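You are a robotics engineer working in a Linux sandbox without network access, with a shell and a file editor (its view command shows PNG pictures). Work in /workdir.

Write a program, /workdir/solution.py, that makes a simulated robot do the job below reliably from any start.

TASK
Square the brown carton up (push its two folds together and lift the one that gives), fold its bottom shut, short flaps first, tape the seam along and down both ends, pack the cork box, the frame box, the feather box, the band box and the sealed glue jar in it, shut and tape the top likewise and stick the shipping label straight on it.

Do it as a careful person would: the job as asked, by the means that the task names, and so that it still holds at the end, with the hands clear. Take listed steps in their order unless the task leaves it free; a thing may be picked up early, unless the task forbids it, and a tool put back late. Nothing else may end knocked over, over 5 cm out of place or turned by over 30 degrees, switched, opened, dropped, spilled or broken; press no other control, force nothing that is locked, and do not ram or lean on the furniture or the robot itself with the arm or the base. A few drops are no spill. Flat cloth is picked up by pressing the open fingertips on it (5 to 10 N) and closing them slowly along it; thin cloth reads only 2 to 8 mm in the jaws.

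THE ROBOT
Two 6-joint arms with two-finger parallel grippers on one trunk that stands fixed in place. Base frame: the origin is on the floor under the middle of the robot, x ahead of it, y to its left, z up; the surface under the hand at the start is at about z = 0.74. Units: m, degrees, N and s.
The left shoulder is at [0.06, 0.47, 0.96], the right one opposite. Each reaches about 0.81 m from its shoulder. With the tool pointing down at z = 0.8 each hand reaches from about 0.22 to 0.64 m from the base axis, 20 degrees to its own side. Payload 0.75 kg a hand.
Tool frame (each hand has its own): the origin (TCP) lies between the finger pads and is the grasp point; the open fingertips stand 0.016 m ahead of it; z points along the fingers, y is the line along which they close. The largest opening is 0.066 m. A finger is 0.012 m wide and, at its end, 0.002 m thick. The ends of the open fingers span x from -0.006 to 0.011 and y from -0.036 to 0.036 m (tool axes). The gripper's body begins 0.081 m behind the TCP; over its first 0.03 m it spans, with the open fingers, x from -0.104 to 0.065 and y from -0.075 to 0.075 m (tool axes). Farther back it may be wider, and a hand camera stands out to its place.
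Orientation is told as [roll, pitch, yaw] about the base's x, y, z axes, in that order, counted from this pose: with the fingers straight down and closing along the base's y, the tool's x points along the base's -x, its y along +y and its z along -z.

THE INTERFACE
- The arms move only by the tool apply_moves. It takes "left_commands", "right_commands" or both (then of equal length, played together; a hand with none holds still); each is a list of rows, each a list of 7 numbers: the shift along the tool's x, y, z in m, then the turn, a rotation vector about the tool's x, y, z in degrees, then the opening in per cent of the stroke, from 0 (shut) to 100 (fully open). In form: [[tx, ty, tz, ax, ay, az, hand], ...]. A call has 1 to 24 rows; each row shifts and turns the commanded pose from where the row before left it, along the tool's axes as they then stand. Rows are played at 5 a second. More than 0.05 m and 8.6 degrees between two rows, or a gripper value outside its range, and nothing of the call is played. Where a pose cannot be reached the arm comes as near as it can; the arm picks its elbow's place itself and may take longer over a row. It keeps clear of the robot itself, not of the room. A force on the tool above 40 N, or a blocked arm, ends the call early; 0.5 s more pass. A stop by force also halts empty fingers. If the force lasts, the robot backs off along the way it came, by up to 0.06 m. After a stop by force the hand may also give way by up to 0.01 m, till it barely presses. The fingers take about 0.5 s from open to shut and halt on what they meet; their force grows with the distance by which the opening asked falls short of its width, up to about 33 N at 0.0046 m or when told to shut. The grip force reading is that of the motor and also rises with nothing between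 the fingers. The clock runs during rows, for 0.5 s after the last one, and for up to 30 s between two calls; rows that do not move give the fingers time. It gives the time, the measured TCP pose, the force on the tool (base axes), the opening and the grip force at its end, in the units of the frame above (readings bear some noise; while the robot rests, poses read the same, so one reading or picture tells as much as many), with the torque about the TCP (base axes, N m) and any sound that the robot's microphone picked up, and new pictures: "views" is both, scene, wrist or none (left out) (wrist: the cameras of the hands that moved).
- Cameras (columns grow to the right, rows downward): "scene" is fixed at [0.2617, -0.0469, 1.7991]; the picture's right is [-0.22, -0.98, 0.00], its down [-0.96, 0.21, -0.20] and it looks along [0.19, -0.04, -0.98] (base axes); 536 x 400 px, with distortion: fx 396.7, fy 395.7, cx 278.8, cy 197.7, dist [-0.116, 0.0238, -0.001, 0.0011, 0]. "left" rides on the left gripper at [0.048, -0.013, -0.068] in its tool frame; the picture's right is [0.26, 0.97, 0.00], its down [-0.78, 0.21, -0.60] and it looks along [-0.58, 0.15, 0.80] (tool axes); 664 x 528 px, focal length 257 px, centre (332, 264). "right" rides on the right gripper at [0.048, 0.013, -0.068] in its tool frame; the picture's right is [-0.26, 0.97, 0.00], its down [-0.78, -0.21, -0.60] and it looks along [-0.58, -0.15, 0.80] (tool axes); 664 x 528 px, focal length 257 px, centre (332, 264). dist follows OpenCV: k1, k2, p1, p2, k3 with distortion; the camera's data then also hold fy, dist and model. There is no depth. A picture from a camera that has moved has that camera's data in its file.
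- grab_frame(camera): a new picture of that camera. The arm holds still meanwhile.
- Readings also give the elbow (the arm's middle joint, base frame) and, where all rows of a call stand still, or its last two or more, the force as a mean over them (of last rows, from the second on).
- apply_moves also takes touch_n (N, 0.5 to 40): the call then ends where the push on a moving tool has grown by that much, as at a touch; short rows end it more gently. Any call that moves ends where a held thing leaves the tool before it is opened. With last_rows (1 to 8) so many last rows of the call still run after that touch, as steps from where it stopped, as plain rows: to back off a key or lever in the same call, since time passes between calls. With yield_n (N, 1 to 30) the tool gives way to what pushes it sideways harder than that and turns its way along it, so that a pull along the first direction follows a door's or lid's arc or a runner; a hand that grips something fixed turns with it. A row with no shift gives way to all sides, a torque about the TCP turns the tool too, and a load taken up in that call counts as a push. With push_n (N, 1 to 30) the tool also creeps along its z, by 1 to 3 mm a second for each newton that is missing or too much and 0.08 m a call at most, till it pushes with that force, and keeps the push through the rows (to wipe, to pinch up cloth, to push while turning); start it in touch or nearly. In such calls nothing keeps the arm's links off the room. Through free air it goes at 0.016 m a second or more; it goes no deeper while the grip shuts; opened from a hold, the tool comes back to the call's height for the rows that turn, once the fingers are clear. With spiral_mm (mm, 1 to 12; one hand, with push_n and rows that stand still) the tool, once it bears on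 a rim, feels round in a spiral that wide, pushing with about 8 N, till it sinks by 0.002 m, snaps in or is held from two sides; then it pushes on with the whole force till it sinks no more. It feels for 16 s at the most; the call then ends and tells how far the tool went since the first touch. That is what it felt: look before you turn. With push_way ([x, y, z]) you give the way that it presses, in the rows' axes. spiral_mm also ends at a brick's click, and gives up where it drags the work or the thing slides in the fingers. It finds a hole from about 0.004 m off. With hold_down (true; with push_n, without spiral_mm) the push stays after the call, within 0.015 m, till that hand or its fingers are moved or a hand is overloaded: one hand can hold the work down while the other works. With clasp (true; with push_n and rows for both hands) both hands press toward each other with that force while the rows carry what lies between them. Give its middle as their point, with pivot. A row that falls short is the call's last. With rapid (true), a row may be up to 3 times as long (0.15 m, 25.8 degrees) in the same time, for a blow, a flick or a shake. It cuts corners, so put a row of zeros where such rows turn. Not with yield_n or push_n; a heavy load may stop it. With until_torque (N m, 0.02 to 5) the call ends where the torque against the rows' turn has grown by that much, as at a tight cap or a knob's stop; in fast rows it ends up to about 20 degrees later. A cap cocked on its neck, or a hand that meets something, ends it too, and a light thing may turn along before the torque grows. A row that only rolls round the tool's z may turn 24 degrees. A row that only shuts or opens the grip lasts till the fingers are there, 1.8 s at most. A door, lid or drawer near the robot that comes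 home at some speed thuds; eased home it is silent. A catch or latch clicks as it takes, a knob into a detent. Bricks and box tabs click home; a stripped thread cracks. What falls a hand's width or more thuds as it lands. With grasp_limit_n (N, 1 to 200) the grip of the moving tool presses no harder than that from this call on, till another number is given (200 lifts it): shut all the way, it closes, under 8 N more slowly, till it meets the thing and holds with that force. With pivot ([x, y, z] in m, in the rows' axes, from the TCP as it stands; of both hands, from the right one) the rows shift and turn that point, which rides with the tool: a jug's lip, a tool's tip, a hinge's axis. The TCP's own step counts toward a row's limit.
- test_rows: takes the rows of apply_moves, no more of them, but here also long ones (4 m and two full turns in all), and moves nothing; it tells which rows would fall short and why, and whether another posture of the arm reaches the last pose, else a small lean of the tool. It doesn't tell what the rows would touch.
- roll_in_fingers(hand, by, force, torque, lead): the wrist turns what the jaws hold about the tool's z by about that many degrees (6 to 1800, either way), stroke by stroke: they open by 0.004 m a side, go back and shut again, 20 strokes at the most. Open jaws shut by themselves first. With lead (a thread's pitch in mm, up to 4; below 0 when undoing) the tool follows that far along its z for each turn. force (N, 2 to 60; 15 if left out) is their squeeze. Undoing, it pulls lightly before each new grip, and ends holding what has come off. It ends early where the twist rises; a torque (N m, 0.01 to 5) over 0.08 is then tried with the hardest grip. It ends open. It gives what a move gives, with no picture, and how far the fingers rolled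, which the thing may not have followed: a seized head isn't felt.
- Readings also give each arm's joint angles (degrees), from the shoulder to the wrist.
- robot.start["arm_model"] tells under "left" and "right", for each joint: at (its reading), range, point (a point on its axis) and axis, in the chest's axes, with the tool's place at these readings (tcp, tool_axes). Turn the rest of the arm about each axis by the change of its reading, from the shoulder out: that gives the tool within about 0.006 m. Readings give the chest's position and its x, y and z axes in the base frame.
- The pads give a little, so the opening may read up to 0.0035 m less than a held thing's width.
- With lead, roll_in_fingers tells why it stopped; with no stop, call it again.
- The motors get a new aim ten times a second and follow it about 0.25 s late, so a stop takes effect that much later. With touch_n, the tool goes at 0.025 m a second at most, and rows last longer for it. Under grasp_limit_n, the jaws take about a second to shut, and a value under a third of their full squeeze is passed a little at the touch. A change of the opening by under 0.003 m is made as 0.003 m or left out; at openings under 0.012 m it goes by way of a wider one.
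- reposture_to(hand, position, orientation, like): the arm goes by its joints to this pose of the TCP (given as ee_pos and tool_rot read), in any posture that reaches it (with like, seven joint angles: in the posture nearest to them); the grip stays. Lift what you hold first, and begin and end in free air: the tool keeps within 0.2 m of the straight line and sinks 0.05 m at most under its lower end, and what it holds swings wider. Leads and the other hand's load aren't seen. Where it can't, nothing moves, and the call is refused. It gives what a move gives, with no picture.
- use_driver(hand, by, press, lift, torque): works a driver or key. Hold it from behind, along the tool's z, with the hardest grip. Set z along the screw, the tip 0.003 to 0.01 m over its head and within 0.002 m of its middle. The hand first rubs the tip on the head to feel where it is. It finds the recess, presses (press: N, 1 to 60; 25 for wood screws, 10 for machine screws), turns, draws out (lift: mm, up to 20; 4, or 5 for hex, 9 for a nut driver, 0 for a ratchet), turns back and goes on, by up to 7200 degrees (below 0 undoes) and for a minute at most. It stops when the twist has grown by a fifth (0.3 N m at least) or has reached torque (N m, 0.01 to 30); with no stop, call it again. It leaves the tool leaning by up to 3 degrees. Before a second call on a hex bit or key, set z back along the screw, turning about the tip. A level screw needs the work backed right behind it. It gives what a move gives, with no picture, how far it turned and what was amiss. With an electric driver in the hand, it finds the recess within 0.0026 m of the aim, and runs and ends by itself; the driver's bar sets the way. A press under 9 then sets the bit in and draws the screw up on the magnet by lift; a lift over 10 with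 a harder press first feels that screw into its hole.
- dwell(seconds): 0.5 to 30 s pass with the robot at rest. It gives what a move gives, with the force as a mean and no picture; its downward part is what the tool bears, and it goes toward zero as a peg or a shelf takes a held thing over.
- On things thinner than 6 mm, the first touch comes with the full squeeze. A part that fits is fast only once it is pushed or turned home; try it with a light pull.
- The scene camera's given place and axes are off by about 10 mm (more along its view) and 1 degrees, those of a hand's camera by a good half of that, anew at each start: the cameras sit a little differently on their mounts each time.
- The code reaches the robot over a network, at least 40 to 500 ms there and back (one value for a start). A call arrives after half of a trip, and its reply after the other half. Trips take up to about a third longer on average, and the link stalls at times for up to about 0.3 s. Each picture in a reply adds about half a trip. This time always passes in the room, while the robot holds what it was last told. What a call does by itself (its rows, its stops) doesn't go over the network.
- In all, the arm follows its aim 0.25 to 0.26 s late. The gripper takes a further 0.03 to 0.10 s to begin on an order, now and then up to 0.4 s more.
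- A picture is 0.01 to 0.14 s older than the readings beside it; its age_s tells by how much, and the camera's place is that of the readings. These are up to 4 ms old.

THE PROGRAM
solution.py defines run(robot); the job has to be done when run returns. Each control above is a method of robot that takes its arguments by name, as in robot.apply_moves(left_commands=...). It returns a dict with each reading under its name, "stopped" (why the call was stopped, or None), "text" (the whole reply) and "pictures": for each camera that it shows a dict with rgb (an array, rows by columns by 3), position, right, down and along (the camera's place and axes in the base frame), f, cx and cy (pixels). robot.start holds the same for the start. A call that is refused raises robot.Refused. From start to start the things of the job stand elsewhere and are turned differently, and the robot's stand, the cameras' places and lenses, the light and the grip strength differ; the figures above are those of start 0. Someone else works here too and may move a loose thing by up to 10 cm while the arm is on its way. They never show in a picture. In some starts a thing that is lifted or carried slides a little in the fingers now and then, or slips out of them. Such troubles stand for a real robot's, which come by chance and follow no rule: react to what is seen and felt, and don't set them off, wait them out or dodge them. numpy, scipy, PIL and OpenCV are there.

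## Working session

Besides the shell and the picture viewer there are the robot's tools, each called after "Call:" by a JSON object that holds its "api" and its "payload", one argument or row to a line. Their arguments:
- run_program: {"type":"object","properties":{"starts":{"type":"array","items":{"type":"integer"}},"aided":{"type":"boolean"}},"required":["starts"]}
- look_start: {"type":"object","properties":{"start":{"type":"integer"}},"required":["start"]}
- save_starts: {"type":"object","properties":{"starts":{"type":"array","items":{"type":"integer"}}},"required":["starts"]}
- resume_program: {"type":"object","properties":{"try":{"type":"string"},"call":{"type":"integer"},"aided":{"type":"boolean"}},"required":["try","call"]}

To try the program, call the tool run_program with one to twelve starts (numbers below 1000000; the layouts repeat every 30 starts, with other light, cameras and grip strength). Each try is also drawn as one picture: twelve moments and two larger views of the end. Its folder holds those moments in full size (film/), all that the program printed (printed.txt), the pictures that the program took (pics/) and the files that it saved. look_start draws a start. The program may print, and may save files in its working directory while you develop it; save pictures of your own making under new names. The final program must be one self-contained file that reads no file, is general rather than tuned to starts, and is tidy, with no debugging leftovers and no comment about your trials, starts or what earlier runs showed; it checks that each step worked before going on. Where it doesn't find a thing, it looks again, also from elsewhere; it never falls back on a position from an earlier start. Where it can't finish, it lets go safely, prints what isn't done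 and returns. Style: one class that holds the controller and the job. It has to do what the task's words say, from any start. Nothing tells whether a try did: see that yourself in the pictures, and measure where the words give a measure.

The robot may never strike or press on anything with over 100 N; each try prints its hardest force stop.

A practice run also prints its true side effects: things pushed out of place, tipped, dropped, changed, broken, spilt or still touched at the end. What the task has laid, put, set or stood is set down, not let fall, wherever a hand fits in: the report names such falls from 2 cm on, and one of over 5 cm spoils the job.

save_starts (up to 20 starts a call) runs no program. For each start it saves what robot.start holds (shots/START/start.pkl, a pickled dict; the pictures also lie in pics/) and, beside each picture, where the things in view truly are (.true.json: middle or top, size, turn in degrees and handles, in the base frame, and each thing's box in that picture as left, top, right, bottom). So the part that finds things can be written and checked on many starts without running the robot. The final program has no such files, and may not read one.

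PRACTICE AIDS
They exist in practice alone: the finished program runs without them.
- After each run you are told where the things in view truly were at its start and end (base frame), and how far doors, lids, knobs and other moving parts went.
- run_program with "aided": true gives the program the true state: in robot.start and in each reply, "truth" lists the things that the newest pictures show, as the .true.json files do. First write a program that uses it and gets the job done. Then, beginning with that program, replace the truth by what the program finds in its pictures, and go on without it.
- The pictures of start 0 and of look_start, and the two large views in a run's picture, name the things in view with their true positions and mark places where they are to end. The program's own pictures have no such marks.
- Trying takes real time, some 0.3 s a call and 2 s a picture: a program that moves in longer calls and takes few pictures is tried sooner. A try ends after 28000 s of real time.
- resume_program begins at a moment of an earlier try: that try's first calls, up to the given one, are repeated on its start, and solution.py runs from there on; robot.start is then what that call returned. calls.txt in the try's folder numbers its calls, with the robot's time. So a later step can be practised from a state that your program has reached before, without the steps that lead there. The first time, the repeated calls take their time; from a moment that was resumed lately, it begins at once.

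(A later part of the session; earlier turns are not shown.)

```bash
cd /workdir && cat src/20_shapes.py src/74_shut.py
```

```text
def block(centre, size):
    """A box, as the matrix that maps the cube from -1 to 1 onto it."""
    return shift(centre) @ np.diag([*np.divide(size, 2), 1])


def drum(centre, radius, height, count=8):
    """An upright cylinder made of boxes."""
    slab = block((0, 0, 0), (2 * radius, 2 * radius * np.tan(np.pi / 2 / count), height))
    return shift(centre) @ turn(Z, np.arange(count) * 180 / count) @ slab


def edge_points(boxes, spacing):
    """Points along the edges of boxes: for each its box, its place in the cube and its edge's axis."""
    index, places, along = [], [], []
    for k, axis in itertools.product(range(len(boxes)), range(3)):
        count = int(np.ceil(2 * norm(boxes[k, :3, axis]) / spacing))
        grid = np.meshgrid((2 * np.arange(count) + 1) / count - 1, (-1, 1), (-1, 1))
        places.append(np.roll(np.reshape(grid, (3, -1)).T, axis, 1))
        index += [k] * 4 * count
        along += [axis] * 4 * count
    return np.array(index), np.c_[np.vstack(places), np.ones(len(index))], np.array(along)


def on_boxes(boxes, index, places):
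    return np.einsum('nij,nj->ni', boxes[index, :3], places)


def wireframe(boxes, spacing=0.025):
    """Evenly thinned points on the edges of boxes."""
    points = on_boxes(boxes, *edge_points(boxes, spacing / 3)[:2])
    points = points[np.argsort(-norm(points - points.mean(0)))]
    return points[np.unique(np.round(points / spacing), axis=0, return_index=True)[1]]


def distance(points, boxes):
    """Signed distance of each point from each box."""
    half = np.linalg.norm(boxes[:, :3, :3], axis=1)
    ways = boxes[:, :3, :3] / half[:, None]
    local = np.tensordot(points, ways, (-1, 1)) - np.einsum('ki,kij->kj', boxes[:, :3, 3], ways)
    beyond = np.abs(local) - half
    return norm(np.maximum(beyond, 0)) + np.minimum(beyond.max(-1), 0)


def cast(origin, rays, boxes):
    """How far each ray runs, in its own lengths, till it meets one of the boxes."""
    back = np.linalg.inv(boxes)
    start = back[:, :3, :3] @ origin + back[:, :3, 3]
    way = np.tensordot(rays, back[:, :3, :3], (-1, 2)) + 1e-12
    enter, leave = ((-np.sign(way) - start) / way).max(-1), ((np.sign(way) - start) / way).min(-1)
    return np.where((enter < leave) & (enter > 0), enter, np.inf).min(-1)


def hand_spheres(opening):
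    """Spheres (x, y, z, radius) that fill the fingers, their rail, the cameras and the wrist."""
    finger = [(0.004, 0.004, 0.0, 0.009), (-0.009, 0.007, -0.001, 0.011), (-0.024, 0.01, -0.003, 0.015),
              (-0.044, 0.013, -0.008, 0.02), (-0.064, 0.013, -0.006, 0.01)]
    spheres = [(x, side * (opening / 2 + r), z, r) for z, r, *xs in finger for x in xs for side in (1, -1)]
    spheres += [(x, y, -0.092, 0.016) for y in np.linspace(-0.06, 0.06, 7) for x in (-0.01, 0.01)]
    spheres += [(0.05, 0, -0.082, 0.02), (-0.05, 0, -0.13, 0.018)]
    spheres += [(x, y, z, 0.02) for x, z in ((-0.1, -0.115), (-0.08, -0.128), (-0.105, -0.135))
                for y in (-0.008, 0.008)]
    return np.array(spheres + [(-0.008, 0, z, 0.036) for z in (-0.125, -0.16, -0.2)])


def arm_spheres(hand, q, carried):
    """Centres and radii of spheres round an arm and what it carries, for a stack of postures."""
    tool, elbow, wrist = forward(hand, q)
    centres = carried[:, :3] @ np.swapaxes(tool[:, :3, :3], 1, 2) + tool[:, None, :3, 3]
    links = [np.linspace(wrist, elbow, 8, axis=1), np.linspace(elbow, shoulder(hand), 6, axis=1)]
    return np.concatenate([centres, *links], 1), np.r_[carried[:, 3], np.full(14, 0.04)]


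# What the arms stand on; the robot keeps them off it by their readings, not by their true places.
STAND = block((0, 0, 0.796), (0.36, 1.2, 0.062))[None]

# Colours as ranges of hue, saturation and value, once the picture is balanced on the table's green.
TABLE_GREEN = vec(0.3825, 0.5, 0.435)
COLOURS = {
    'table': ((115, 175), (0.13, 0.34), (0.12, 9)),
    'card': ((25, 52), (0.27, 1), (0.1, 9)),
    'tape': ((22, 41), (0.54, 1), (0.1, 9)),
    'red': ((-15, 15), (0.35, 1), (0.1, 9)),
    'yellow': ((42, 62), (0.42, 1), (0.1, 9)),
    'green': ((120, 160), (0.35, 1), (0.08, 9)),
    'blue': ((200, 230), (0.36, 1), (0.1, 9)),
    'white': ((-180, 360), (-1, 0.12), (0.36, 9)),
}

# The things of the job, each in its own frame.
TABLE, CARTON, GUN, LABEL, FEEDER = 'table', 'carton', 'tape gun', 'shipping label', 'label feeder'
CORKS, FRAMES, FEATHERS, BANDS, JAR = 'cork box', 'frame box', 'feather box', 'band box', 'glue jar'
GOODS = {CORKS: ('blue', vec(0.084, 0.055, 0.027)), FRAMES: ('green', vec(0.095, 0.042, 0.04)),
         FEATHERS: ('yellow', vec(0.09, 0.05, 0.03)), BANDS: ('red', vec(0.06, 0.045, 0.029)),
         JAR: ('white', vec(0.044, 0.044, 0.038))}
SHAPES = {name: {colour: block((0, 0, 0), size)[None]} for name, (colour, size) in GOODS.items()}
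SHAPES[JAR] = {'white': drum((0, 0, 0), 0.022, 0.038)}
SHAPES[LABEL] = {'white': block((0, 0, 0), (0.114, 0.076, 0.0004))[None]}
SHAPES[FEEDER] = {None: block((0.027, 0, -0.0385), (0.118, 0.12, 0.074))[None]}
# The gun's origin is the middle of its roller; x runs from the handle to the roller, y toward the roll.
SHAPES[GUN] = {
    'tape': drum((-0.107, 0.0595, 0), 0.0537, 0.049, 14),
    'red': np.array([block((-0.2305, 0.0315, 0), (0.129, 0.022, 0.028)),
                     block((-0.2305, 0.0315, 0), (0.129, 0.019, 0.031)),
                     *drum((-0.107, 0.0595, 0.024), 0.0367, 0.002, 10)]),
    None: np.array([block((-0.03, 0.01, 0), (0.085, 0.045, 0.05))]),
}
RESTING = {GUN: 0.029, LABEL: 0.075, CARTON: 0.006, **{name: size[2] / 2 for name, (_, size) in GOODS.items()}}
ROLLER, NOSE = 0.0125, vec(0.015, 0, -0.029)
GUN_GRASP = shift((-0.186, 0.0315, -0.009)) @ pointing(0, 50, 180)

# The carton's x runs along its length and its z toward the end that is being worked on.
LENGTH, WIDTH, BOARD, FLAP = 0.21, 0.15, 0.0035, 0.0755
LONG_HINGE, SHORT_HINGE = 0.0505, 0.047
END, FACE = LENGTH / 2 + BOARD, LONG_HINGE + BOARD / 2
# The flaps that each hand works on.
LONG_FLAP, SHORT_FLAP = {LEFT: 0, RIGHT: 2}, {LEFT: 1, RIGHT: 3}

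# Where both arms reach all sides of the carton.
WORK_SPOT, WORK_YAW = vec(0.39, -0.13), 143
# Where the right hand reaches into it both ways round, and each thing's place in it: x, y, layer and yaw.
PACKING_SPOT, PACKING_YAW = vec(0.38, -0.19), 100
SLOTS = {CORKS: (-0.032, -0.027, 0, 90), FEATHERS: (0.03, -0.025, 0, 90), BANDS: (-0.033, 0.046, 0, 0),
         JAR: (0.024, 0.047, 0, 0), FRAMES: (0, -0.022, 0.029, 90)}
# Azimuth, slope and roll with which the left hand fits between the table and the opening carton.
PIN_HOLDS = ((-15, 42, 70), (-25, 39, 60), (-20, 40, 50), (-30, 36, 50))
# The space over the flat carton, in its own frame, with what its opening takes beside it.
SHEET = block((-0.008, 0, 0), (0.385, 0.4, 0.262))


def wall_frame(skew, k):
    """The middle of a wall, with x along it and y inward; `skew` is the angle between the walls."""
    middle = (1 if k in (1, 2) else -1) * (LENGTH * X if k % 2 else WIDTH * heading(skew)) / 2
    return shift(middle) @ turn(Z, 180 * (k // 2) + skew * (k % 2)) @ shift(-BOARD / 2 * Y)


def flap_frame(skew, k, fold, end=1):
    """The middle of a flap's hinge, turned inward with the flap."""
    return wall_frame(skew, k) @ shift(end * (SHORT_HINGE if k % 2 else LONG_HINGE) * Z) @ turn(X, -end * fold)


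def carton_panels(bends):
    """Walls and flaps; `bends` holds the angle between the walls, then the four upper and four lower folds."""
    panels = []
    for k, (span, hinge) in enumerate([(LENGTH, LONG_HINGE), (WIDTH, SHORT_HINGE)] * 2):
        panels.append(wall_frame(bends[0], k) @ block((0, 0, 0), (span, BOARD, 2 * hinge)))
        for end, fold in ((1, bends[1 + k]), (-1, bends[5 + k])):
            panels.append(flap_frame(bends[0], k, fold, end) @ block(end * FLAP / 2 * Z, (span - 0.004, BOARD, FLAP)))
    return np.array(panels)


def edge_grasp(along, lean, roll, depth=0.03, tilt=0.0):
    """The tool on a flap's free edge, in the flap's frame; it leans along the flap and tilts outward from it."""
    return tip_at((along, 0, FLAP - depth), turn(X, tilt) @ turn(Y, 180 + lean) @ turn(Z, roll))


def before_edge(grasp):
    """Where the tool waits before it takes a flap."""
    tip = apply(grasp, FINGERTIP)
    return shift((tip[0], 0, FLAP + 0.016)) @ turn(X, 57 * grasp[1, 2]) @ shift(-tip) @ grasp


def label_grasp(swing, side):
    """The tool on the label's free end, swung round in the plane of the pads."""
    return tip_at((-0.045, 0, 0), pointing(0, 25, 90 * side) @ turn(Y, swing * side))


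def drooping_label():
    """The label as it hangs from the fingers."""
    strips, end = [], shift(-0.045 * X) @ turn(Y, 25) @ shift(-0.012 * X)
    for bend in (0, 12, 6, 2):
        end = end @ turn(Y, bend) @ shift(0.0285 * X)
        strips.append(end @ block(-0.014 * X, (0.029, 0.076, 0.0004)))
    return np.array(strips)


# The ways of the label's held end, off the feeder and on to the carton.
PEELING = ((0, 0, 0.006), (-0.02, 0, 0.012), (-0.04, 0, 0.03), (-0.06, 0, 0.11))
LAYING = ((0.023, 0, 0.1), (0.023, 0, 0.064), (0.012, 0, 0.045), (0.004, 0, 0.025), (0.001, 0, 0.012))

CELL = 0.005
GRID = np.stack(np.meshgrid(np.arange(0.15, 0.85, CELL), np.arange(-0.8, 0.55, CELL), 0, indexing='ij'), -1)[:, :, 0]
CORNERS = np.array(list(itertools.product((-1, 1), repeat=3)))
# How far a thing may be from where it is thought to be: shift, turn, then the carton's bends.
ON_TABLE = (0.03, 0.03, 0, 0, 0, 15)
LYING = (0.03, 0.03, 0.01, 0, 0, 15, 15, *[3] * 8)
STANDING = (0.03, 0.03, 0.001, 0, 0, 10, 3, *[8] * 4)
INSIDE = (0.01, 0.01, 0.003, 3, 5, 10)
HANGING = (0.02, 0.02, 0.01, 4, 4, 8, 15, *[3] * 8)


def first(items):
    return items[0]


    # ------------------------------------------------------------------ folding an end shut

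    def on_flap(self, k, fold, radius, attitude, along=0.0, beside=0.0):
        """Fingertips on the outside of a flap; the attitude is in the carton's frame."""
        spot = apply(flap_frame(self.bends[0], k, fold), (along, -BOARD / 2, radius))
        return self.place[CARTON] @ tip_at(spot, attitude, beside)

    def fold_short_flap(self, hand, opening):
        """Folds a short flap in and pinches it to its wall, so that it springs back no higher than level.

        The other hand holds its long flap; pushing close to that one keeps the walls from racking.
        """
        def at(inward, height, lean, tilt, roll):
            spot = np.interp(inward, (0.027, 0.052), (0.065, 0.08 * sin(lean))), inward, height
            attitude = turn(X, max(tilt, 3 + 100 * min(height, 0.06))) @ turn(Y, 180 - lean) @ turn(Z, roll)
            return self.flap(k, 0) @ tip_at(spot, attitude, cos(roll) * STROKE / 2 * Y)

        def path(*hold):
            arc = [(0.06 * sin(fold), 0.06 * cos(fold)) for fold in range(-15, 61, 5)]
            down = np.linspace((0.052, 0.03), (0.048, -0.03 + 0.03 * sin(hold[1])), 10)
            return [at(*place, *hold) for place in ((-0.018, 0.1), (-0.017, 0.085), (-0.016, 0.07), *arc, *down)]

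        k, other = SHORT_FLAP[hand], OTHER[hand]
        self.park(hand)
        self.take_flap(other, self.flap_grasp(other, 0.06, self.place[CARTON], []), STANDING)
        before, self.bends[1 + k] = self.bends[1 + k], 120
        hold = self.best(hand, itertools.product((20, 12, 28), (0, 7, 14), (0, 180)), lambda *hold: path(*hold)[::4],
                         lambda lean, tilt, roll: 0.3 * tilt, opening=STROKE)
        self.bends[1 + k] = before
        self.move(hand, path(*hold)[0], STROKE)
        self.see(CARTON, ('scene', hand), STANDING)
        *way, deep = path(*hold)
        self.play({hand: way[:13]})
        self.trace('short')
        self.play({hand: [*way[13:], deep]})
        for gap in np.linspace(STROKE, opening, 4)[1:]:
            self.opening[hand] = gap
            self.go(hand, deep @ shift(cos(hold[2]) * (gap / 2 - 0.018) * Y), 0.003)
        self.wait(5)
        self.trace('pinch')
        self.opening[hand] = 0.05
        self.play({hand: [*line(self.goal(hand), deep, 0.008), *way[:-10:-1], at(0.052, 0.05, *hold),
                          at(0.052, 0.08, *hold)]})
        self.bends[1 + k] = 90
        self.leave_flap(other)
        views = self.look('scene', *HANDS)
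        self.find(CARTON, views, STANDING)
        self.bends[1 + k] = self.see_fold(k, views)
        self.trace('fold %d' % self.bends[1 + k])

    def see_fold(self, k, views):
        """How far a short flap is folded: where its rim lies on the sharpest contrast."""
        half = WIDTH / 2 - 0.002
        rim = np.vstack([np.linspace((-half, -BOARD / 2, FLAP), (half, -BOARD / 2, FLAP), 40),
                         *(np.linspace((x, -BOARD / 2, 0.025), (x, -BOARD / 2, FLAP), 14) for x in (-half, half))])
        outward = 0.002 * np.repeat([Z, -X, X], [40, 14, 14], axis=0)
        screens = np.delete(self.place[CARTON] @ self.body(CARTON), 3 * k + 1, 0)
        folds = np.arange(116)
        scores = np.zeros(len(folds))
        for (i, fold), view in itertools.product(enumerate(folds), views):
            points = apply(self.flap(k, fold), [rim - outward, rim + outward])
            pixels = project(view, points)
            inside, outside = sample(view['rgb'], pixels).astype(float)
            contrast = np.minimum(norm(inside - outside) / 40, 1) * sample(tinted(view, 'card'), pixels)[0]
            scores[i] += (contrast - 0.2)[in_sight(view, points[0], screens)].sum()
        scores = np.convolve(scores, np.hanning(9) / 4, 'same')
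        return folds[scores.argmax()] if scores.max() > 30 else 0

    def fold_short_flaps(self):
        self.see(CARTON, ('scene', RIGHT), STANDING)
        for opening, hand in itertools.product((0.021, 0.018, 0.014), HANDS):
            if self.bends[1 + SHORT_FLAP[hand]] < 80:
                self.shift_carton()
                self.fold_short_flap(hand, opening)
        if self.bends[[2, 4]].min() < 75:
            raise RuntimeError('the short flaps do not stay down')

    def fold_long_flaps(self):
        """Each hand folds a long flap while the other one steadies the carton; the left one then holds both down."""
        def left(fold, radius, along, side, outer=0):
            return self.on_flap(0, fold, radius, pointing(180, 57, 90 - 90 * side), along, outer * side * STROKE / 2 * Y)

        def right(fold, radius, side):
            return self.on_flap(2, fold, radius, pointing(-90, 52, 90 * side), 0, side * STROKE / 2 * Y)

        for _ in range(4):
            self.shift_carton()
            far, near = self.bends[1], self.bends[3] - 20
            a, = self.best(LEFT, zip((1, -1)), lambda side: [left(far, 0.11, 0, side), left(90, 0.044, 0.055, side, 1)],
                           skip=(CARTON, RIGHT))
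            b, = self.best(RIGHT, zip((1, -1)), lambda side: [right(near, 0.062, side), right(90, 0.052, side)],
                           skip=(CARTON, LEFT))
            self.move(RIGHT, right(near, 0.062, b), STROKE)
            self.move(LEFT, left(far, 0.11, 0, a), 0.045)
            if self.see(CARTON, spread=STANDING) < 0.01:
                break
        self.go(LEFT, left(self.bends[1], 0.05, 0, a), 0.015)
        self.go(LEFT, left(0, 0.03, 0, a), 0.006)
        self.grip(LEFT, 0)
        self.play({RIGHT: [right(fold, np.interp(fold, (30, 90), (0.062, 0.052)), b)
                           for fold in np.linspace(near, 90, 24)]})
        self.press(RIGHT, -10 * Z - 3 * self.place[CARTON][:3, 1])
        self.trace('near')
        self.grip(LEFT, 0.026)
        self.go(LEFT, left(0, 0.05, 0.055, a), 0.015)
        self.opening[LEFT] = STROKE
        self.go(LEFT, left(-5, 0.062, 0.055, a, 1), 0.01)
        self.play({LEFT: [left(fold, np.interp(fold, (40, 90), (0.062, 0.044)), 0.055, a, 1)
                          for fold in np.linspace(-5, 90, 22)]})
        self.press(LEFT, -18 * Z)
        self.bends[1:5] = 90
        self.press(RIGHT, 0 * Z)
        self.go_by(RIGHT, 0.05 * (Z + self.place[CARTON][:3, 1]))
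        self.see(CARTON, spread=STANDING)
        if self.tool(LEFT)[2, 3] - self.goal(LEFT)[2, 3] > 0.008:
            raise RuntimeError('the long flaps do not go down')
        self.bends[1:5] = 90

    # ------------------------------------------------------------------ taping

    def gun_twist(self, pose, grasp):
        """The least turn of the lying gun about its handle with which the right wrist can hold it."""
        def twisted(angle):
            return shift(grasp[:3, 3]) @ turn(Z, angle) @ shift(-grasp[:3, 3])

        return twisted(*self.best(RIGHT, zip(range(-12, 13, 3)),
                                  lambda angle: [raised(pose @ twisted(angle) @ grasp, up) for up in (0, 0.035, 0.07)],
                                  lambda angle: 0.6 * abs(angle), opening=STROKE, skip=[GUN], enough=8))

    def take_gun(self):
        """Takes the gun up with its nose on the table at first: held level, its weight twists it in the fingers."""
        def rise(swing, drag):
            poses = [lying @ shift(NOSE - drag * part * X) @ turn(Z, swing * part) @ turn(Y, 40 * part)
                     @ shift(-NOSE) @ GUN_GRASP for part in np.linspace(0, 1, 14)]
            return poses + line(poses[-1], raised(poses[-1], 0.05), count=5)

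        for _ in range(5):
            if self.pick(RIGHT, GUN, self.gun_twist(self.place[GUN], GUN_GRASP) @ GUN_GRASP, 0.022, 200):
                break
        else:
            raise RuntimeError('the tape gun cannot be picked up')
        if self.gun_rest is None:
            self.gun_rest = self.place[GUN]
        self.held[RIGHT] = GUN, np.linalg.inv(GUN_GRASP)
        lying = self.goal(RIGHT) @ np.linalg.inv(GUN_GRASP)
        way = self.best(RIGHT, itertools.product((0, 12, -12, 24, -24), (0.04, 0.1)), lambda *way: rise(*way)[3:],
                        lambda swing, drag: 0.1 * abs(swing) + 30 * drag, skip=[TABLE])
        self.play({RIGHT: rise(*way)})

    def put_gun_back(self):
        self.put(RIGHT, self.gun_rest @ self.gun_twist(self.gun_rest, np.linalg.inv(self.held[RIGHT][1])))
        self.gun_rest = None

    def roller_at(self, along, height, lean):
        """The tool pose that has the roller over the seam, at a height above the shut end."""
        gun = shift((along, 0, FACE + height)) @ turn(Y, 90 + lean) @ turn(X, -90)
        return self.holding_at(RIGHT, self.place[CARTON] @ gun)

    def hold_top(self, along, across, azimuths, opening=0.0, slopes=(45, 55)):
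        """The left hand bears on the shut carton, pointing the first of some ways if it can."""
        def pose(azimuth, slope):
            return self.place[CARTON] @ tip_at((along, across, FACE), pointing(azimuth, slope))

        target = pose(*self.best(LEFT, itertools.product(azimuths, slopes), lambda *hold: [pose(*hold)],
                                 lambda azimuth, slope: 0.2 * (abs(azimuth - azimuths[0]) + slope), opening=opening))
        self.move(LEFT, raised(target, 0.025 + opening / 2), opening)
        self.go(LEFT, target, 0.005)
        self.press(LEFT, -20 * Z)

    def press_tape(self, force):
        """Presses the roller on, harder till the tape is heard to take; tells whether it was."""
        self.sounds = []
        for gain in (1, 1.25, 1.5):
            if 'rip' not in self.sounds:
                self.press(RIGHT, gain * force, 10)
        return 'rip' in self.sounds

    def lay_tape(self):
        """Rolls one strip up the far end wall, along the seam and down the near end wall, and cuts it."""
        wall = END + ROLLER
        for lean in (-5, 10, -15):
            self.move(RIGHT, self.roller_at(-wall - 0.025, 0.03, lean))
            self.check_grip(RIGHT, 'scene', RIGHT)
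            self.see(CARTON)
            along, across = self.place[CARTON][:3, :2].T
            self.touch(RIGHT, self.roller_at(-wall, -0.044, -15), along)
            self.trace('wall', GUN)
            if self.press_tape(12 * along):
                break
            self.go(RIGHT, self.roller_at(-wall - 0.025, -0.044, -15), 0.005, force=0 * Z)
        else:
            raise RuntimeError('the tape does not take on the end wall')
        self.go(RIGHT, self.roller_at(-wall, -0.002, -15), 0.003)
        self.go(RIGHT, self.roller_at(-wall, 0.004, -15), 0.0015, force=0 * Z)
        for place in ((-wall, 0.025, 0), (-0.097, 0.022, 6), (-0.097, ROLLER, 6)):
            self.go(RIGHT, self.roller_at(*place), 0.004)
        self.press_tape(-16 * Z)
        self.go(RIGHT, self.roller_at(-0.04, ROLLER, 6), 0.005)
        self.trace('top', GUN)
        self.press(LEFT, 0 * Z)
        self.go_by(LEFT, 0.03 * (Z + along))
        self.go_by(LEFT, -0.2 * across)
        self.go(RIGHT, self.roller_at(0.08, ROLLER, 10), 0.006)
        self.hold_top(0, -0.066, (125, 140, 110))
        self.trace('edge')
        self.go(RIGHT, self.roller_at(0.101, ROLLER, 10), 0.003, force=-9 * Z)
        self.press(RIGHT, 0 * Z)
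        self.play({RIGHT: [self.roller_at(*place) for place in
                           np.linspace((0.101, ROLLER + 0.002, 10), (wall + 0.012, ROLLER + 0.005, 61), 15)]})
        for height in (-0.016, -0.024):  # Any higher, the roller catches on the wall's edge.
            self.go(RIGHT, self.roller_at(wall + 0.008, height + 0.001, 61), 0.004, force=0 * Z)
            self.trim(RIGHT)
            self.go(RIGHT, self.roller_at(wall, height, 61), 0.003)
            self.press_tape(-10 * along)
            self.trace('near', GUN)
            self.go(RIGHT, self.roller_at(wall, -0.049, 61), 0.003)
            if self.tool(RIGHT)[2, 3] - self.goal(RIGHT)[2, 3] < 0.01:
                break
        for lean in range(37, 15, -5):
            if self.sounds[-1:] != ['snap']:
                self.go(RIGHT, self.roller_at(wall, -0.049, lean), swing=3)
        self.go(RIGHT, shift(0.03 * along) @ self.goal(RIGHT), 0.015, force=0 * Z)
        self.go_by(RIGHT, 0.08 * Z)

    def taped_share(self, views, start, end):
        """The share of a stretch of the seam, carried on down the end walls, that is redder than the card beside it."""
        along, across = np.meshgrid(np.arange(start, end, 0.002), np.outer((0.007, 0.012, 0.034, 0.039), (1, -1)))
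        spots = np.stack([np.clip(along, -END, END), across, FACE - np.maximum(np.abs(along) - END, 0)], -1)
        outward = self.place[CARTON][:3, :3] @ (Z if start * end < 0 else np.sign(end) * X)
        points, votes = apply(self.place[CARTON], spots), [False]
        for view in views:
            seen = in_sight(view, points.reshape(-1, 3), self.obstacles([CARTON])).reshape(along.shape)
            seen &= unit(view['pose'][:3, 3] - points) @ outward > 0.35
            hue = sample(hsv(view), project(view, points))[..., 0]
            votes += list(cv2.blur(hue[4:] - hue[:4], (3, 1)).mean(0)[seen.all(0)] > 2)
        return np.mean(votes)

    def inspect_tape(self):
        """Checks that the flaps stay shut and that the tape runs along the seam and down both ends."""
        for hand, side in SIDE.items():
            self.aim_camera(hand, apply(self.place[CARTON], (side * END, 0, 0.03)), WORK_YAW - 90 - 90 * side, 40)
        views = self.look('scene', *HANDS)
        if not self.find(CARTON, views, STANDING):
            raise RuntimeError('the flaps do not stay shut')
        stretches = ((-END - 0.034, -END - 0.008), (-END, END), (END + 0.008, END + 0.034))
        shares = [self.taped_share(views, *stretch) for stretch in stretches]
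        self.trace('tape %s %s' % (np.round(shares, 2), self.bends.round()))
        self.bends[1:5] = 90
        if min(shares) < 0.6:
            raise RuntimeError('the tape does not run all the way')

    def seal(self):
        """Folds the long flaps down and tapes the seam."""
        if self.bends[[1, 3]].min() < 40:
            self.fold_long_flaps()
        else:
            self.bends[1:5] = 90
            self.hold_top(0.055, 0, (180, 165, 150), STROKE)
        self.take_gun()
        self.lay_tape()
        self.stand_back(LEFT)
        self.put_gun_back()
        self.inspect_tape()
```

```bash
cd /workdir && cat src/72_stand.py src/76_pack.py src/90_run.py src/dev.py
```

```text
    # ------------------------------------------------------------------ handling the open carton

    def flap(self, k, fold=None):
        """The frame of one of the flaps at the end that is being worked on."""
        return self.place[CARTON] @ flap_frame(self.bends[0], k, self.bends[1 + k] if fold is None else fold)

    def standing(self, spot=WORK_SPOT, yaw=WORK_YAW):
        """The carton's pose when it stands at a spot, on its lower flaps' edges or on its shut bottom."""
        return shift((*spot, self.table + (FACE if self.bends[5] > 45 else LONG_HINGE + FLAP))) @ turn(Z, yaw)

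    def take_flap(self, hand, grasp, spread):
        """Shuts a hand on its long flap."""
        k = LONG_FLAP[hand]
        for _ in range(4):
            self.move(hand, self.flap(k) @ before_edge(grasp), 0.045)
            if self.see(CARTON, ('scene', hand), spread) < 0.02:
                self.go(hand, self.flap(k) @ grasp, 0.01)
                self.trim(hand)
                self.grip(hand, 0)
                if self.clamped(hand):
                    return
                self.leave_flap(hand)
        raise RuntimeError(f'the {hand} hand does not get hold of the flap')

    def leave_flap(self, hand):
        self.held.pop(hand, None)
        self.grip(hand, 0.045)
        self.go_by(hand, 0.05 * self.flap(LONG_FLAP[hand])[:3, 2], 0.015)

    def stand_up(self, along, states):
        """The right hand takes the carton by its flap and holds it upright over the work spot.

        Gives the grasp, one with which the hand can follow the flap through states.
        """
        def stages():
            lying = self.place[CARTON]
            middle = self.standing()[:3, 3] + (0.02, -0.03, 0.07)
            return raised(lying, 0.06), axes(Z, np.cross(Z, lying[:3, 0]), middle), raised(self.standing(), 0.06)

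        def path(lean, roll, tilt):
            grasp = edge_grasp(along, lean, roll, tilt=tilt)
            return [self.flap(2) @ before_edge(grasp), self.flap(2) @ grasp,
                    *(pose @ straight @ edge_grasp(along, lean, roll)
                      for a, b in zip(stages(), stages()[1:]) for pose in (a, *line(a, b, count=4))),
                    *(self.standing() @ flap_frame(skew, 2, fold) @ edge_grasp(along, lean, roll)
                      for skew, fold in states)]

        straight = flap_frame(self.bends[0], 2, self.bends[3])
        lean, roll, tilt = self.best(RIGHT, itertools.product(range(-40, 41, 10), (0, 180), (0, 8, 16, 22)), path,
                                     lambda lean, roll, tilt: 0.1 * abs(lean) + 0.15 * tilt,
                                     opening=0.045, skip=[CARTON])
        self.take_flap(RIGHT, edge_grasp(along, lean, roll, tilt=tilt), LYING)
        grasp = edge_grasp(along, lean, roll)
        lifted, upright, over = stages()
        self.held[RIGHT] = CARTON, np.linalg.inv(straight @ grasp)
        self.go(RIGHT, self.holding_at(RIGHT, lifted), 0.01, 3)
        self.go(RIGHT, self.holding_at(RIGHT, upright), 0.012, 4)
        self.move(RIGHT, self.holding_at(RIGHT, over))
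        self.go(RIGHT, self.holding_at(RIGHT, raised(over, -0.045)), 0.01)
        self.trim(RIGHT)
        self.place[CARTON] = self.pose_of(CARTON)
        del self.held[RIGHT]
        if not self.clamped(RIGHT):
            raise RuntimeError('the carton slipped out of the fingers')
        return grasp

    def work_flaps(self, pose, grasps, states):
        """Leads the long flaps through states, each the angle between the walls and the flaps' fold."""
        self.play({hand: [pose @ flap_frame(skew, LONG_FLAP[hand], fold) @ grasp for skew, fold in states]
                   for hand, grasp in grasps.items()})

    def flap_grasp(self, hand, along, pose, states):
        """The grasp with which a hand can follow its long flap through states."""
        def path(lean, roll):
            return [self.flap(k) @ before_edge(edge_grasp(along, lean, roll)),
                    *(pose @ flap_frame(skew, k, fold) @ edge_grasp(along, lean, roll) for skew, fold in states)]

        k = LONG_FLAP[hand]
        return edge_grasp(along, *self.best(hand, itertools.product((20, 30, 40, 50, 60), (0, 180)), path,
                                            lambda lean, roll: 0.05 * lean, opening=0.045, skip=[CARTON]))

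    def spread_flaps(self, pose, grasps, fold):
        """Both hands bend the long flaps outward, out of the way; then the left one lets go."""
        self.work_flaps(pose, grasps, np.linspace((90, 0), (90, fold), 14))
        self.wait(5)
        self.trace('spread')
        self.work_flaps(pose, grasps, np.linspace((90, fold), (90, fold / 2), 8))
        self.place[CARTON], self.bends[[0, 1, 3]] = pose, (90, fold / 2, fold / 2)
        self.leave_flap(LEFT)

    def set_down(self, pose, grasp):
        """The right hand draws the carton by its near flap to a pose, just clear of the table, and lets go."""
        grip = flap_frame(self.bends[0], 2, self.bends[3]) @ grasp
        self.play({RIGHT: [raised(stage @ grip, 0.008) for stage in line(self.place[CARTON], pose, 0.008, 3)]})
        self.go(RIGHT, pose @ grip, 0.003)
        self.place[CARTON] = pose
        self.leave_flap(RIGHT)
        self.see(CARTON, ('scene', RIGHT), STANDING)

    def square_walls(self):
        """Stands the carton bottom up and folds its corners the other way, so far that they spring back square."""
        pose, peak = raised(self.standing(), 0.015), 152
        states = [(self.bends[0], 0), (peak, 0), (90, 0), (90, -15), (90, -30)]
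        grasps = {RIGHT: self.stand_up(0.075, states)}
        for _ in range(4):
            grasps[LEFT] = self.flap_grasp(LEFT, 0.075, pose, states)
            self.take_flap(LEFT, grasps[LEFT], HANGING)
            self.work_flaps(pose, grasps, np.linspace((self.bends[0], 0), (peak, 0), 24))
            self.wait(10)
            self.trace('peak')
            self.work_flaps(pose, grasps, np.linspace((peak, 0), (90, 0), 18))
            self.spread_flaps(pose, grasps, -30)
            self.see(CARTON, spread=HANGING)
            miss = 90 - self.bends[0]
            if abs(miss) < 4:
                break
            peak = np.clip(peak + 1.6 * miss, 20, 172) if miss * (peak - 90) > 0 else 90 + 15 * np.sign(miss)
        self.set_down(self.standing(), grasps[RIGHT])
        if abs(self.bends[0] - 90) > 7:
            raise RuntimeError('the carton does not stay square')

    def shift_carton(self, spot=WORK_SPOT, yaw=WORK_YAW, within=0.02):
        """Draws the standing carton to a place by its near flap, unless it is there."""
        target = self.standing(spot, yaw)
        for _ in range(4):
            step = between(self.place[CARTON], target)
            if norm(step[:3]) < within and norm(step[3:]) < 300 * within:
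                return
            self.park(LEFT)
            local = flap_frame(self.bends[0], 2, self.bends[3])
            grasp = edge_grasp(0, *self.best(
                RIGHT, itertools.product((0, 20, 40, -20), (0, 180)),
                lambda *hold: [pose @ local @ edge_grasp(0, *hold, depth) for pose, depth in
                               ((self.place[CARTON], -0.02), (self.place[CARTON], 0.04), (target, 0.04))],
                lambda lean, roll: 0.1 * abs(lean - 20), opening=0.045, skip=[CARTON]), 0.04)
            self.take_flap(RIGHT, grasp, STANDING)
            self.set_down(target, grasp)
        raise RuntimeError('the carton does not come to its place')

    # ------------------------------------------------------------------ turning over and packing

    def clasping(self, pose, pitch, gap=0.0):
        """Both hands at the carton's ends."""
        return {hand: pose @ tip_at((-side * (END + gap), 0.038, -0.025),
                                    axes(side * X, side * vec(0, -1, -0.3)) @ turn(Y, pitch))
                for hand, side in SIDE.items()}

    def clasp(self, way, pitch, push):
        """Both hands clasp the upturned carton by its ends and lead it through poses."""
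        def carry(poses, force):
            self.play(self.clasping(np.array(poses), pitch),
                      {hand: side * force * poses[-1][:3, 0] for hand, side in SIDE.items()})

        for hand, pose in self.clasping(self.place[CARTON], pitch, 0.03).items():
            self.move(hand, pose, 0.053, -SIDE[hand])
        if self.see(CARTON) > 0.015:
            return
        start = self.place[CARTON]
        self.go_both(self.clasping(start, pitch, 0.012))
        self.trim(*HANDS)
        self.go_both(self.clasping(start, pitch), 0.003)
        carry([start] * 5, push)
        carry(line(raised(start, 0.006), way[0], 0.006, 2), push)
        self.trace('clasp')
        carry(way, push)
        carry([way[-1]] * 5, 0)
        self.place[CARTON] = way[-1]
        self.go_both(self.clasping(way[-1], pitch, 0.03), 0.006)
        self.see(CARTON)

    def tipped(self, spot, angle, lift=0.0):
        return raised(spot @ self.resting(turn(X, 180 - angle)), lift)

    def plan_tipping(self):
        """A spot where the hands can tip the carton clear of the gun and the feeder, and the room that they take."""
        plans = []
        for x, y, yaw in itertools.product((0.03, 0.01, -0.01), np.arange(-0.06, 0.07, 0.02), (0, -8, 8)):
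            spot = shift((*(WORK_SPOT + (x, y)), 0)) @ turn(Z, yaw - 72)
            holds = [self.clasping(self.tipped(spot, angle), 0, gap)
                     for angle, gap in itertools.product((0, 45, 90), (0, 0.03))]
            margin = min(self.choose(hand, [[hold[hand] for hold in holds]], 0, 0.053, (CARTON, *HANDS, *GOODS),
                                     -side, 10)[1] for hand, side in SIDE.items())
            room = [box for hold in holds for pose in hold.values() for box in self.hand_room(pose, 0.053)]
            room += [*self.work_room(), *self.tipped(spot, 90) @ self.body(CARTON)]
            cost = 50 * np.hypot(x - 0.03, y) + 0.2 * abs(yaw) + 3 * len(self.in_the_way(room))
            plans.append((cost - margin, spot, room))
        return min(plans, key=first)[1:]

    def tip_over(self):
        """Lays the upturned carton on its side, after turning it to where the hands can grip its ends squarely."""
        spot, room = self.plan_tipping()
        if self.in_the_way(room):
            self.make_room(room)
        if norm(between(self.place[CARTON], self.tipped(spot, 0))[3:]) > 6:
            self.clasp([self.tipped(spot, 0, lift) for lift in (0.006, 0.003, 0)], 30, 16)
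        else:
            self.clasp([*(self.tipped(spot, angle, min(0.006 + angle / 1000, 0.015)) for angle in range(0, 91, 3)),
                        *(self.tipped(spot, 90, lift) for lift in (0.011, 0.007, 0.003, 0))], 0, 18)

    def turn_over(self):
        """Turns the carton the right way up in two quarter turns, and spreads its long flaps."""
        if self.bends[1] > 45:
            self.place[CARTON] = self.place[CARTON] @ turn(Y, 180)
            self.bends = np.repeat([180 - self.bends[0], 0, 90], [1, 4, 4])
        self.park(*HANDS)
        self.review()
        for _ in range(6):
            if self.place[CARTON][2, 2] < -0.5:
                self.tip_over()
        if self.place[CARTON][2, 2] < -0.5:
            raise RuntimeError('the carton does not tip over')
        self.park(LEFT)
        pose, states = raised(self.standing(), 0.015), np.linspace((90, 0), (90, -58), 8)
        grasps = {RIGHT: self.stand_up(0, states), LEFT: self.flap_grasp(LEFT, 0.04, pose, states)}
        self.take_flap(LEFT, grasps[LEFT], HANGING)
        self.spread_flaps(pose, grasps, -58)
        self.set_down(self.standing(PACKING_SPOT, PACKING_YAW), grasps[RIGHT])
        if self.bends[[1, 3]].max() > -22:
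            raise RuntimeError('the long flaps do not stay spread')

    def slot(self, name, height=0.0):
        """The pose of one of the goods at a height over its place in the carton; it leans so that the hand fits in."""
        x, y, layer, yaw = SLOTS[name]
        x *= np.interp(height, (0.05, 0.09), (1, 0.3))
        floor = BOARD / 2 - SHORT_HINGE + layer + self.size[name][2] / 2
        return self.place[CARTON] @ shift((x, y, floor + height)) @ turn(Y, -170 * x) @ turn(Z, yaw)

    def packing_grasps(self, name):
        """The grasp with which the right hand gets one of the goods to its place, for each of its like sides."""
        _, y, _, yaw = SLOTS[name]
        azimuth = 90 * np.sign(y) - yaw

        def grasp(slope, depth, beyond):
            return tip_at((self.size[name][2] / 2 - depth) * Z + beyond * heading(azimuth), pointing(azimuth, slope))

        options = itertools.product((76, 72, 68, 64), (0.019, 0.016, 0.013), (0.002,) if name == JAR else (0.003, 0.009))
        hold = self.best(RIGHT, options, lambda *hold: [self.slot(name, up) @ grasp(*hold) for up in (0, 0.02, 0.05, 0.18)],
                         lambda slope, depth, beyond: 200 * (beyond - 2 * depth), skip=[name], opening=0.06, enough=7)
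        return turn(Z, np.arange(0, 360, 20 if name == JAR else 180)) @ grasp(*hold)

    def stow(self, name):
        """Sets the held thing down in the carton."""
        self.move(RIGHT, self.holding_at(RIGHT, self.slot(name, 0.18)))
        self.see(CARTON, ('scene', RIGHT), STANDING)
        self.go(RIGHT, self.holding_at(RIGHT, self.slot(name, 0.17)))
        self.go(RIGHT, self.holding_at(RIGHT, self.slot(name, 0.09)), 0.015)
        self.check_grip(RIGHT)
        self.trim(RIGHT)
        way = [self.holding_at(RIGHT, self.slot(name, height)) for height in np.linspace(0.09, 0, 19)]
        self.play({RIGHT: way})
        self.trace('down', name)
        self.let_go(RIGHT, self.gap(RIGHT) + 0.009)
        self.play({RIGHT: way[::-1]})
        self.packed.append(name)
        self.trace('fit %.2f' % self.fit(name, self.look('scene', RIGHT), self.slot(name), INSIDE)[0], name)
        self.go_by(RIGHT, 0.1 * Z)

    def pack(self, name):
        """Packs one of the goods; one that the right hand cannot take as it lies is brought nearer first."""
        self.shift_carton(PACKING_SPOT, PACKING_YAW, 0.03)
        grasps = self.packing_grasps(name)
        width = self.size[name][0 if SLOTS[name][3] == 0 else 1]
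        for _ in range(6):
            self.review()
            margins = self.margins(RIGHT, self.place[name] @ grasps, [name, LEFT])
            if margins.max() < 3:
                if not any(self.ferry(name, vec(0.36, 0.02), [], onward) for onward in (grasps, None)):
                    break
                continue
            self.park(LEFT)
            if self.pick(RIGHT, name, grasps[margins.argmax()], width):
                self.held[RIGHT] = name, np.linalg.inv(grasps[0])
                return self.stow(name)
        raise RuntimeError(f'the {name} cannot be taken to the carton')

    # ------------------------------------------------------------------ the job

    def release_carton(self, hand):
        """Lowers the carton to the table, unless the other hand still has it, and lets go of its flap."""
        pose = self.pose_of(CARTON)
        if not self.clamped(OTHER[hand]):
            self.go_by(hand, self.resting(pose)[:3, 3] - pose[:3, 3], 0.005)
            self.place[CARTON] = self.resting(pose)
        self.leave_flap(hand)

    def clear_hand(self, hand):
        """Sets down what a hand holds and takes it off the work."""
        if self.has_lost(hand):
            del self.held[hand]
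            self.grip(hand, 0.03, grasp_limit_n=200)
        elif self.clamped(hand) and self.held.get(hand, (CARTON,))[0] == CARTON:
            self.release_carton(hand)
        self.withdraw(hand)
        name = self.held.get(hand, (None,))[0]
        if name == GUN:
            self.put_gun_back()
        elif name in GOODS:
            self.put_aside(hand)
        self.park(hand)

    def let_go_safely(self):
        """Clears both hands, an empty one first, however often that is interrupted."""
        waiting = sorted(HANDS, key=self.held.__contains__)
        for hand in waiting * 3:
            if hand in waiting:
                try:
                    self.forget_aims()
                    self.clear_hand(hand)
                    waiting.remove(hand)
                except (RuntimeError, self.robot.Refused) as trouble:
                    print(f'While clearing the {hand} hand: {trouble}.')

    def attempt(self, step, tries=4):
        """Does a step; after a mishap the hands let go, the table is looked over and the step is taken up again."""
        for left in reversed(range(tries)):
            try:
                return step()
            except (RuntimeError, self.robot.Refused) as trouble:
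                print(f'Mishap: {trouble}.')
                self.trace('MISHAP')
                self.let_go_safely()
                if not left:
                    raise
                if CARTON in self.place:
                    self.see(CARTON, ('scene',), STANDING if self.place[CARTON][2, 2] > 0.5 else LYING)
                    self.review()

    def steps(self):
        return [('find the things', self.survey), ('open the carton', self.open_carton),
                ('square the carton up', self.square_walls), ('fold the short bottom flaps', self.fold_short_flaps),
                ('shut and tape the bottom', self.seal), ('turn the carton over', self.turn_over),
                *((f'pack the {name}', functools.partial(self.pack, name)) for name in SLOTS),
                ('fold the short top flaps', self.fold_short_flaps), ('shut and tape the top', self.seal),
                ('lay the label on', self.lay_label), ('rub the label down', self.rub_label)]

    def run(self):
        steps = self.steps()
        for k, (_, step) in enumerate(steps):
            try:
                self.attempt(step)
            except (RuntimeError, self.robot.Refused) as trouble:
                print(f'Gave up, because {trouble}. Not done: {", ".join(what for what, _ in steps[k:])}.')
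                return
        print('The carton is packed, taped and labelled.')


def run(robot):
    CartonPacker(robot).run()

import pickle, time, traceback, zlib
np.set_printoptions(precision=3, suppress=True, linewidth=200)
F = lambda v, k=1: ','.join('%.0f' % (x * k) for x in v)
TRUE = {CARTON: 'brown carton', GUN: 'red tape gun', JAR: 'sealed glue jar'}


class Spy:
    def __init__(s, robot):
        s.r, s.start, s.Refused, s.n, s.T, s.hist = robot, robot.start, robot.Refused, 0, {}, []

    def __getattr__(s, name):
        def call(**k):
            r = getattr(s.r, name)(**k); s.n += 1
            if r.get('truth'): s.T = {t['name']: t for t in r['truth']}
            s.hist.append((s.n, {a: b for a, b in r.items() if a != 'pictures'}, dict(s.P.aim), [f.name for f in traceback.extract_stack()][-8:]))
            x = [l[:160] for l in r['text'].split('\n') if not l.startswith(('time_s', 'left_', 'right_', 'chest', 'left joints allow', 'right joints allow', 'stops so far', 'heard: rip'))]
            if x and name != 'grab_frame': print('  NOTE', s.n, *x)
            return r
        return call


class Dev(CartonPacker):
    sh = np.zeros(3); views = []; fits = []; marks = {}

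    def true_carton(s):
        T = {k.replace('brown carton ', ''): t for k, t in s.robot.T.items() if 'brown carton' in k}
        a = [180 - t['now'] if k == 'back wall' else t['now'] for k, t in T.items() if 'wall' in k]
        if len(T) < 4 or not a: return None
        d, o = vec(cos(a[0]), 0, sin(a[0])), vec(sin(a[0]), 0, -cos(a[0])); A, P = [], []
        W = {'front': -.075 * d - .00175 * Z, 'back': .075 * d + .00175 * Z, 'left': -.105 * X - .00175 * o, 'right': .105 * X + .00175 * o}
        for k, t in T.items():
            w = k.split()
            if k == 'brown carton': A.append(W['front']); P.append(t['centre'])
            elif w[-1] == 'wall': A.append(W[w[0]]); P.append(t['centre'])
            elif w[-1] == 'flap': A.append(W[w[0]] + Y * (.0505 if w[0] in ('front', 'back') else .047) * (1 if w[1] == 'top' else -1)); P.append(t['pivot'])
        A, P = np.array(A), np.array(P); R = Rotation.align_vectors(P - P.mean(0), A - A.mean(0))[0].as_matrix()
        return P.mean(0) - R @ A.mean(0) + s.sh, R, a[0], ' '.join(k[0] + k.split()[1][0] + '%.0f' % t['now'] for k, t in sorted(T.items(), key=lambda x: x[0].split()[1:2]) if 'flap' in k and abs(t['now']) > 2)

    def err(s, name):
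        p = s.pose_of(name)
        if name == CARTON:
            t = s.true_carton()
            if not t: return '?'
            return f'at {F(t[0], 1e3)}/{bearing(t[1][:, 0]):.0f} nz{np.degrees(np.arcsin(t[1][2, 1])):.0f} err {F(p[:3, 3] - t[0], 1e3)}/{wrap(bearing(p[:3, 0]) - bearing(t[1][:, 0]), 180):.1f} sq {t[2]:.0f}({s.bends[0]:.0f}) {t[3]}'
        t = s.robot.T.get(TRUE.get(name, name))
        if not t: return '?'
        if name == LABEL: return f"yaw {t['yaw'] + 90:.0f}({bearing(p[:3, 0]):.1f}) off {F((vec(*t['centre']) + s.sh - p[:3, 3]) @ p[:3, :3], 1e3)} tilt{t['tilt']} {t['foot_top_z']}"
        return f"err {F(apply(p, vec(-.1405, .0495, 0) * (name == GUN)) - t['centre'] - s.sh, 1e3)}/{wrap(bearing(p[:3, 0]) - t['yaw'], 90) * (name != JAR):.0f}" + f" tilt{t['tilt']}" * bool(t['tilt'])

    def trace(s, tag='', name=CARTON):
        if not isinstance(s.robot, Spy): return
        if tag == 'MISHAP': import sys; tag += ' ' + ' '.join(f'{f.name}:{f.lineno}' for f in traceback.extract_tb(sys.exc_info()[2])[1:])
        if s.err(name) == '?' and 'truth' in s.robot.start: s.robot.grab_frame(camera='scene')
        print(' ', s.robot.n, tag, s.err(name), *[h[0] + ' e' + F(s.tool(h)[:3, 3] - s.goal(h)[:3, 3], 1e3) + ' F' + F(s.reply[h + '_ft_force']) for h in HANDS if abs(s.goal(h)[1, 3]) < .55])

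    def look(s, *c):
        V = super().look(*c)
        for v in V: v['id'] = len(s.views); s.views.append({**v, 'n': s.robot.n, 'rgb': cv2.imencode('.png', v['rgb'])[1], 'truth': s.robot.T})
        return V

    def state(s): return pickle.dumps({k: v for k, v in s.__dict__.items() if k not in ('robot', 'reply')})

    def fit(s, name, views, *a, **k):
        r = super().fit(name, views, *a, **k); s.share = r[0]
        s.fits.append((s.robot.n, name, [v['id'] for v in views], a, k, r, s.state())); return r

    def see(s, name, *a, **k):
        n = len(s.fits); r = super().see(name, *a, **k)
        print(' ', s.robot.n, 'see', name[:5], 'sh%.2f x%d d%.0f' % (s.share, len(s.fits) - n, r * 1e3), s.err(name)); return r

    def survey(s):
        super().survey(); T = {k: t for v in s.views for k, t in v['truth'].items()}
        if T:
            s.sh = np.mean([s.place[n][:3, 3] - T[TRUE.get(n, n)]['centre'] for n in (*GOODS, LABEL)], 0); s.robot.T = T
            print('  sh', F(s.sh, 1e3), 'edges', s.edges, *[n[:3] + ' ' + s.err(n) for n in s.place if n != FEEDER])


def run(robot):
    spy = Spy(robot); spy.P = P = Dev(spy); k0 = 0
    if globals().get('STATE'):
        k0, spy.n, st = pickle.loads(zlib.decompress(STATE)); P.__dict__.update(pickle.loads(st))
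    try:
        if 'main' in globals(): k0 = k = main(P) or 99
        for k, (what, step) in list(enumerate(P.steps()))[k0:]:
            P.marks[k] = (k, spy.n, P.state())
            if k >= globals().get('STOP', 99): break
            print('STEP', k, what, 'call', spy.n, time.strftime('%X'), 'cpu %d' % time.process_time(), 'pics', len(P.views)); P.attempt(step) if globals().get('RETRY') else step()
        else: P.marks[k + 1] = (k + 1, spy.n, P.state()); print('ALL DONE', spy.n)
    except Exception as e:
        print('ERR', spy.n, repr(e)[:200], [f'{f.name}:{f.lineno}' for f in traceback.extract_tb(e.__traceback__)][1:])
    print('END', time.strftime('%X'), 'cpu %d' % time.process_time(), 'pics', len(P.views)); pickle.dump(P.marks, open('marks.pkl', 'wb')); pickle.dump((P.views, P.fits, spy.hist), open('log.pkl', 'wb')); print(' ' * 2500)
```

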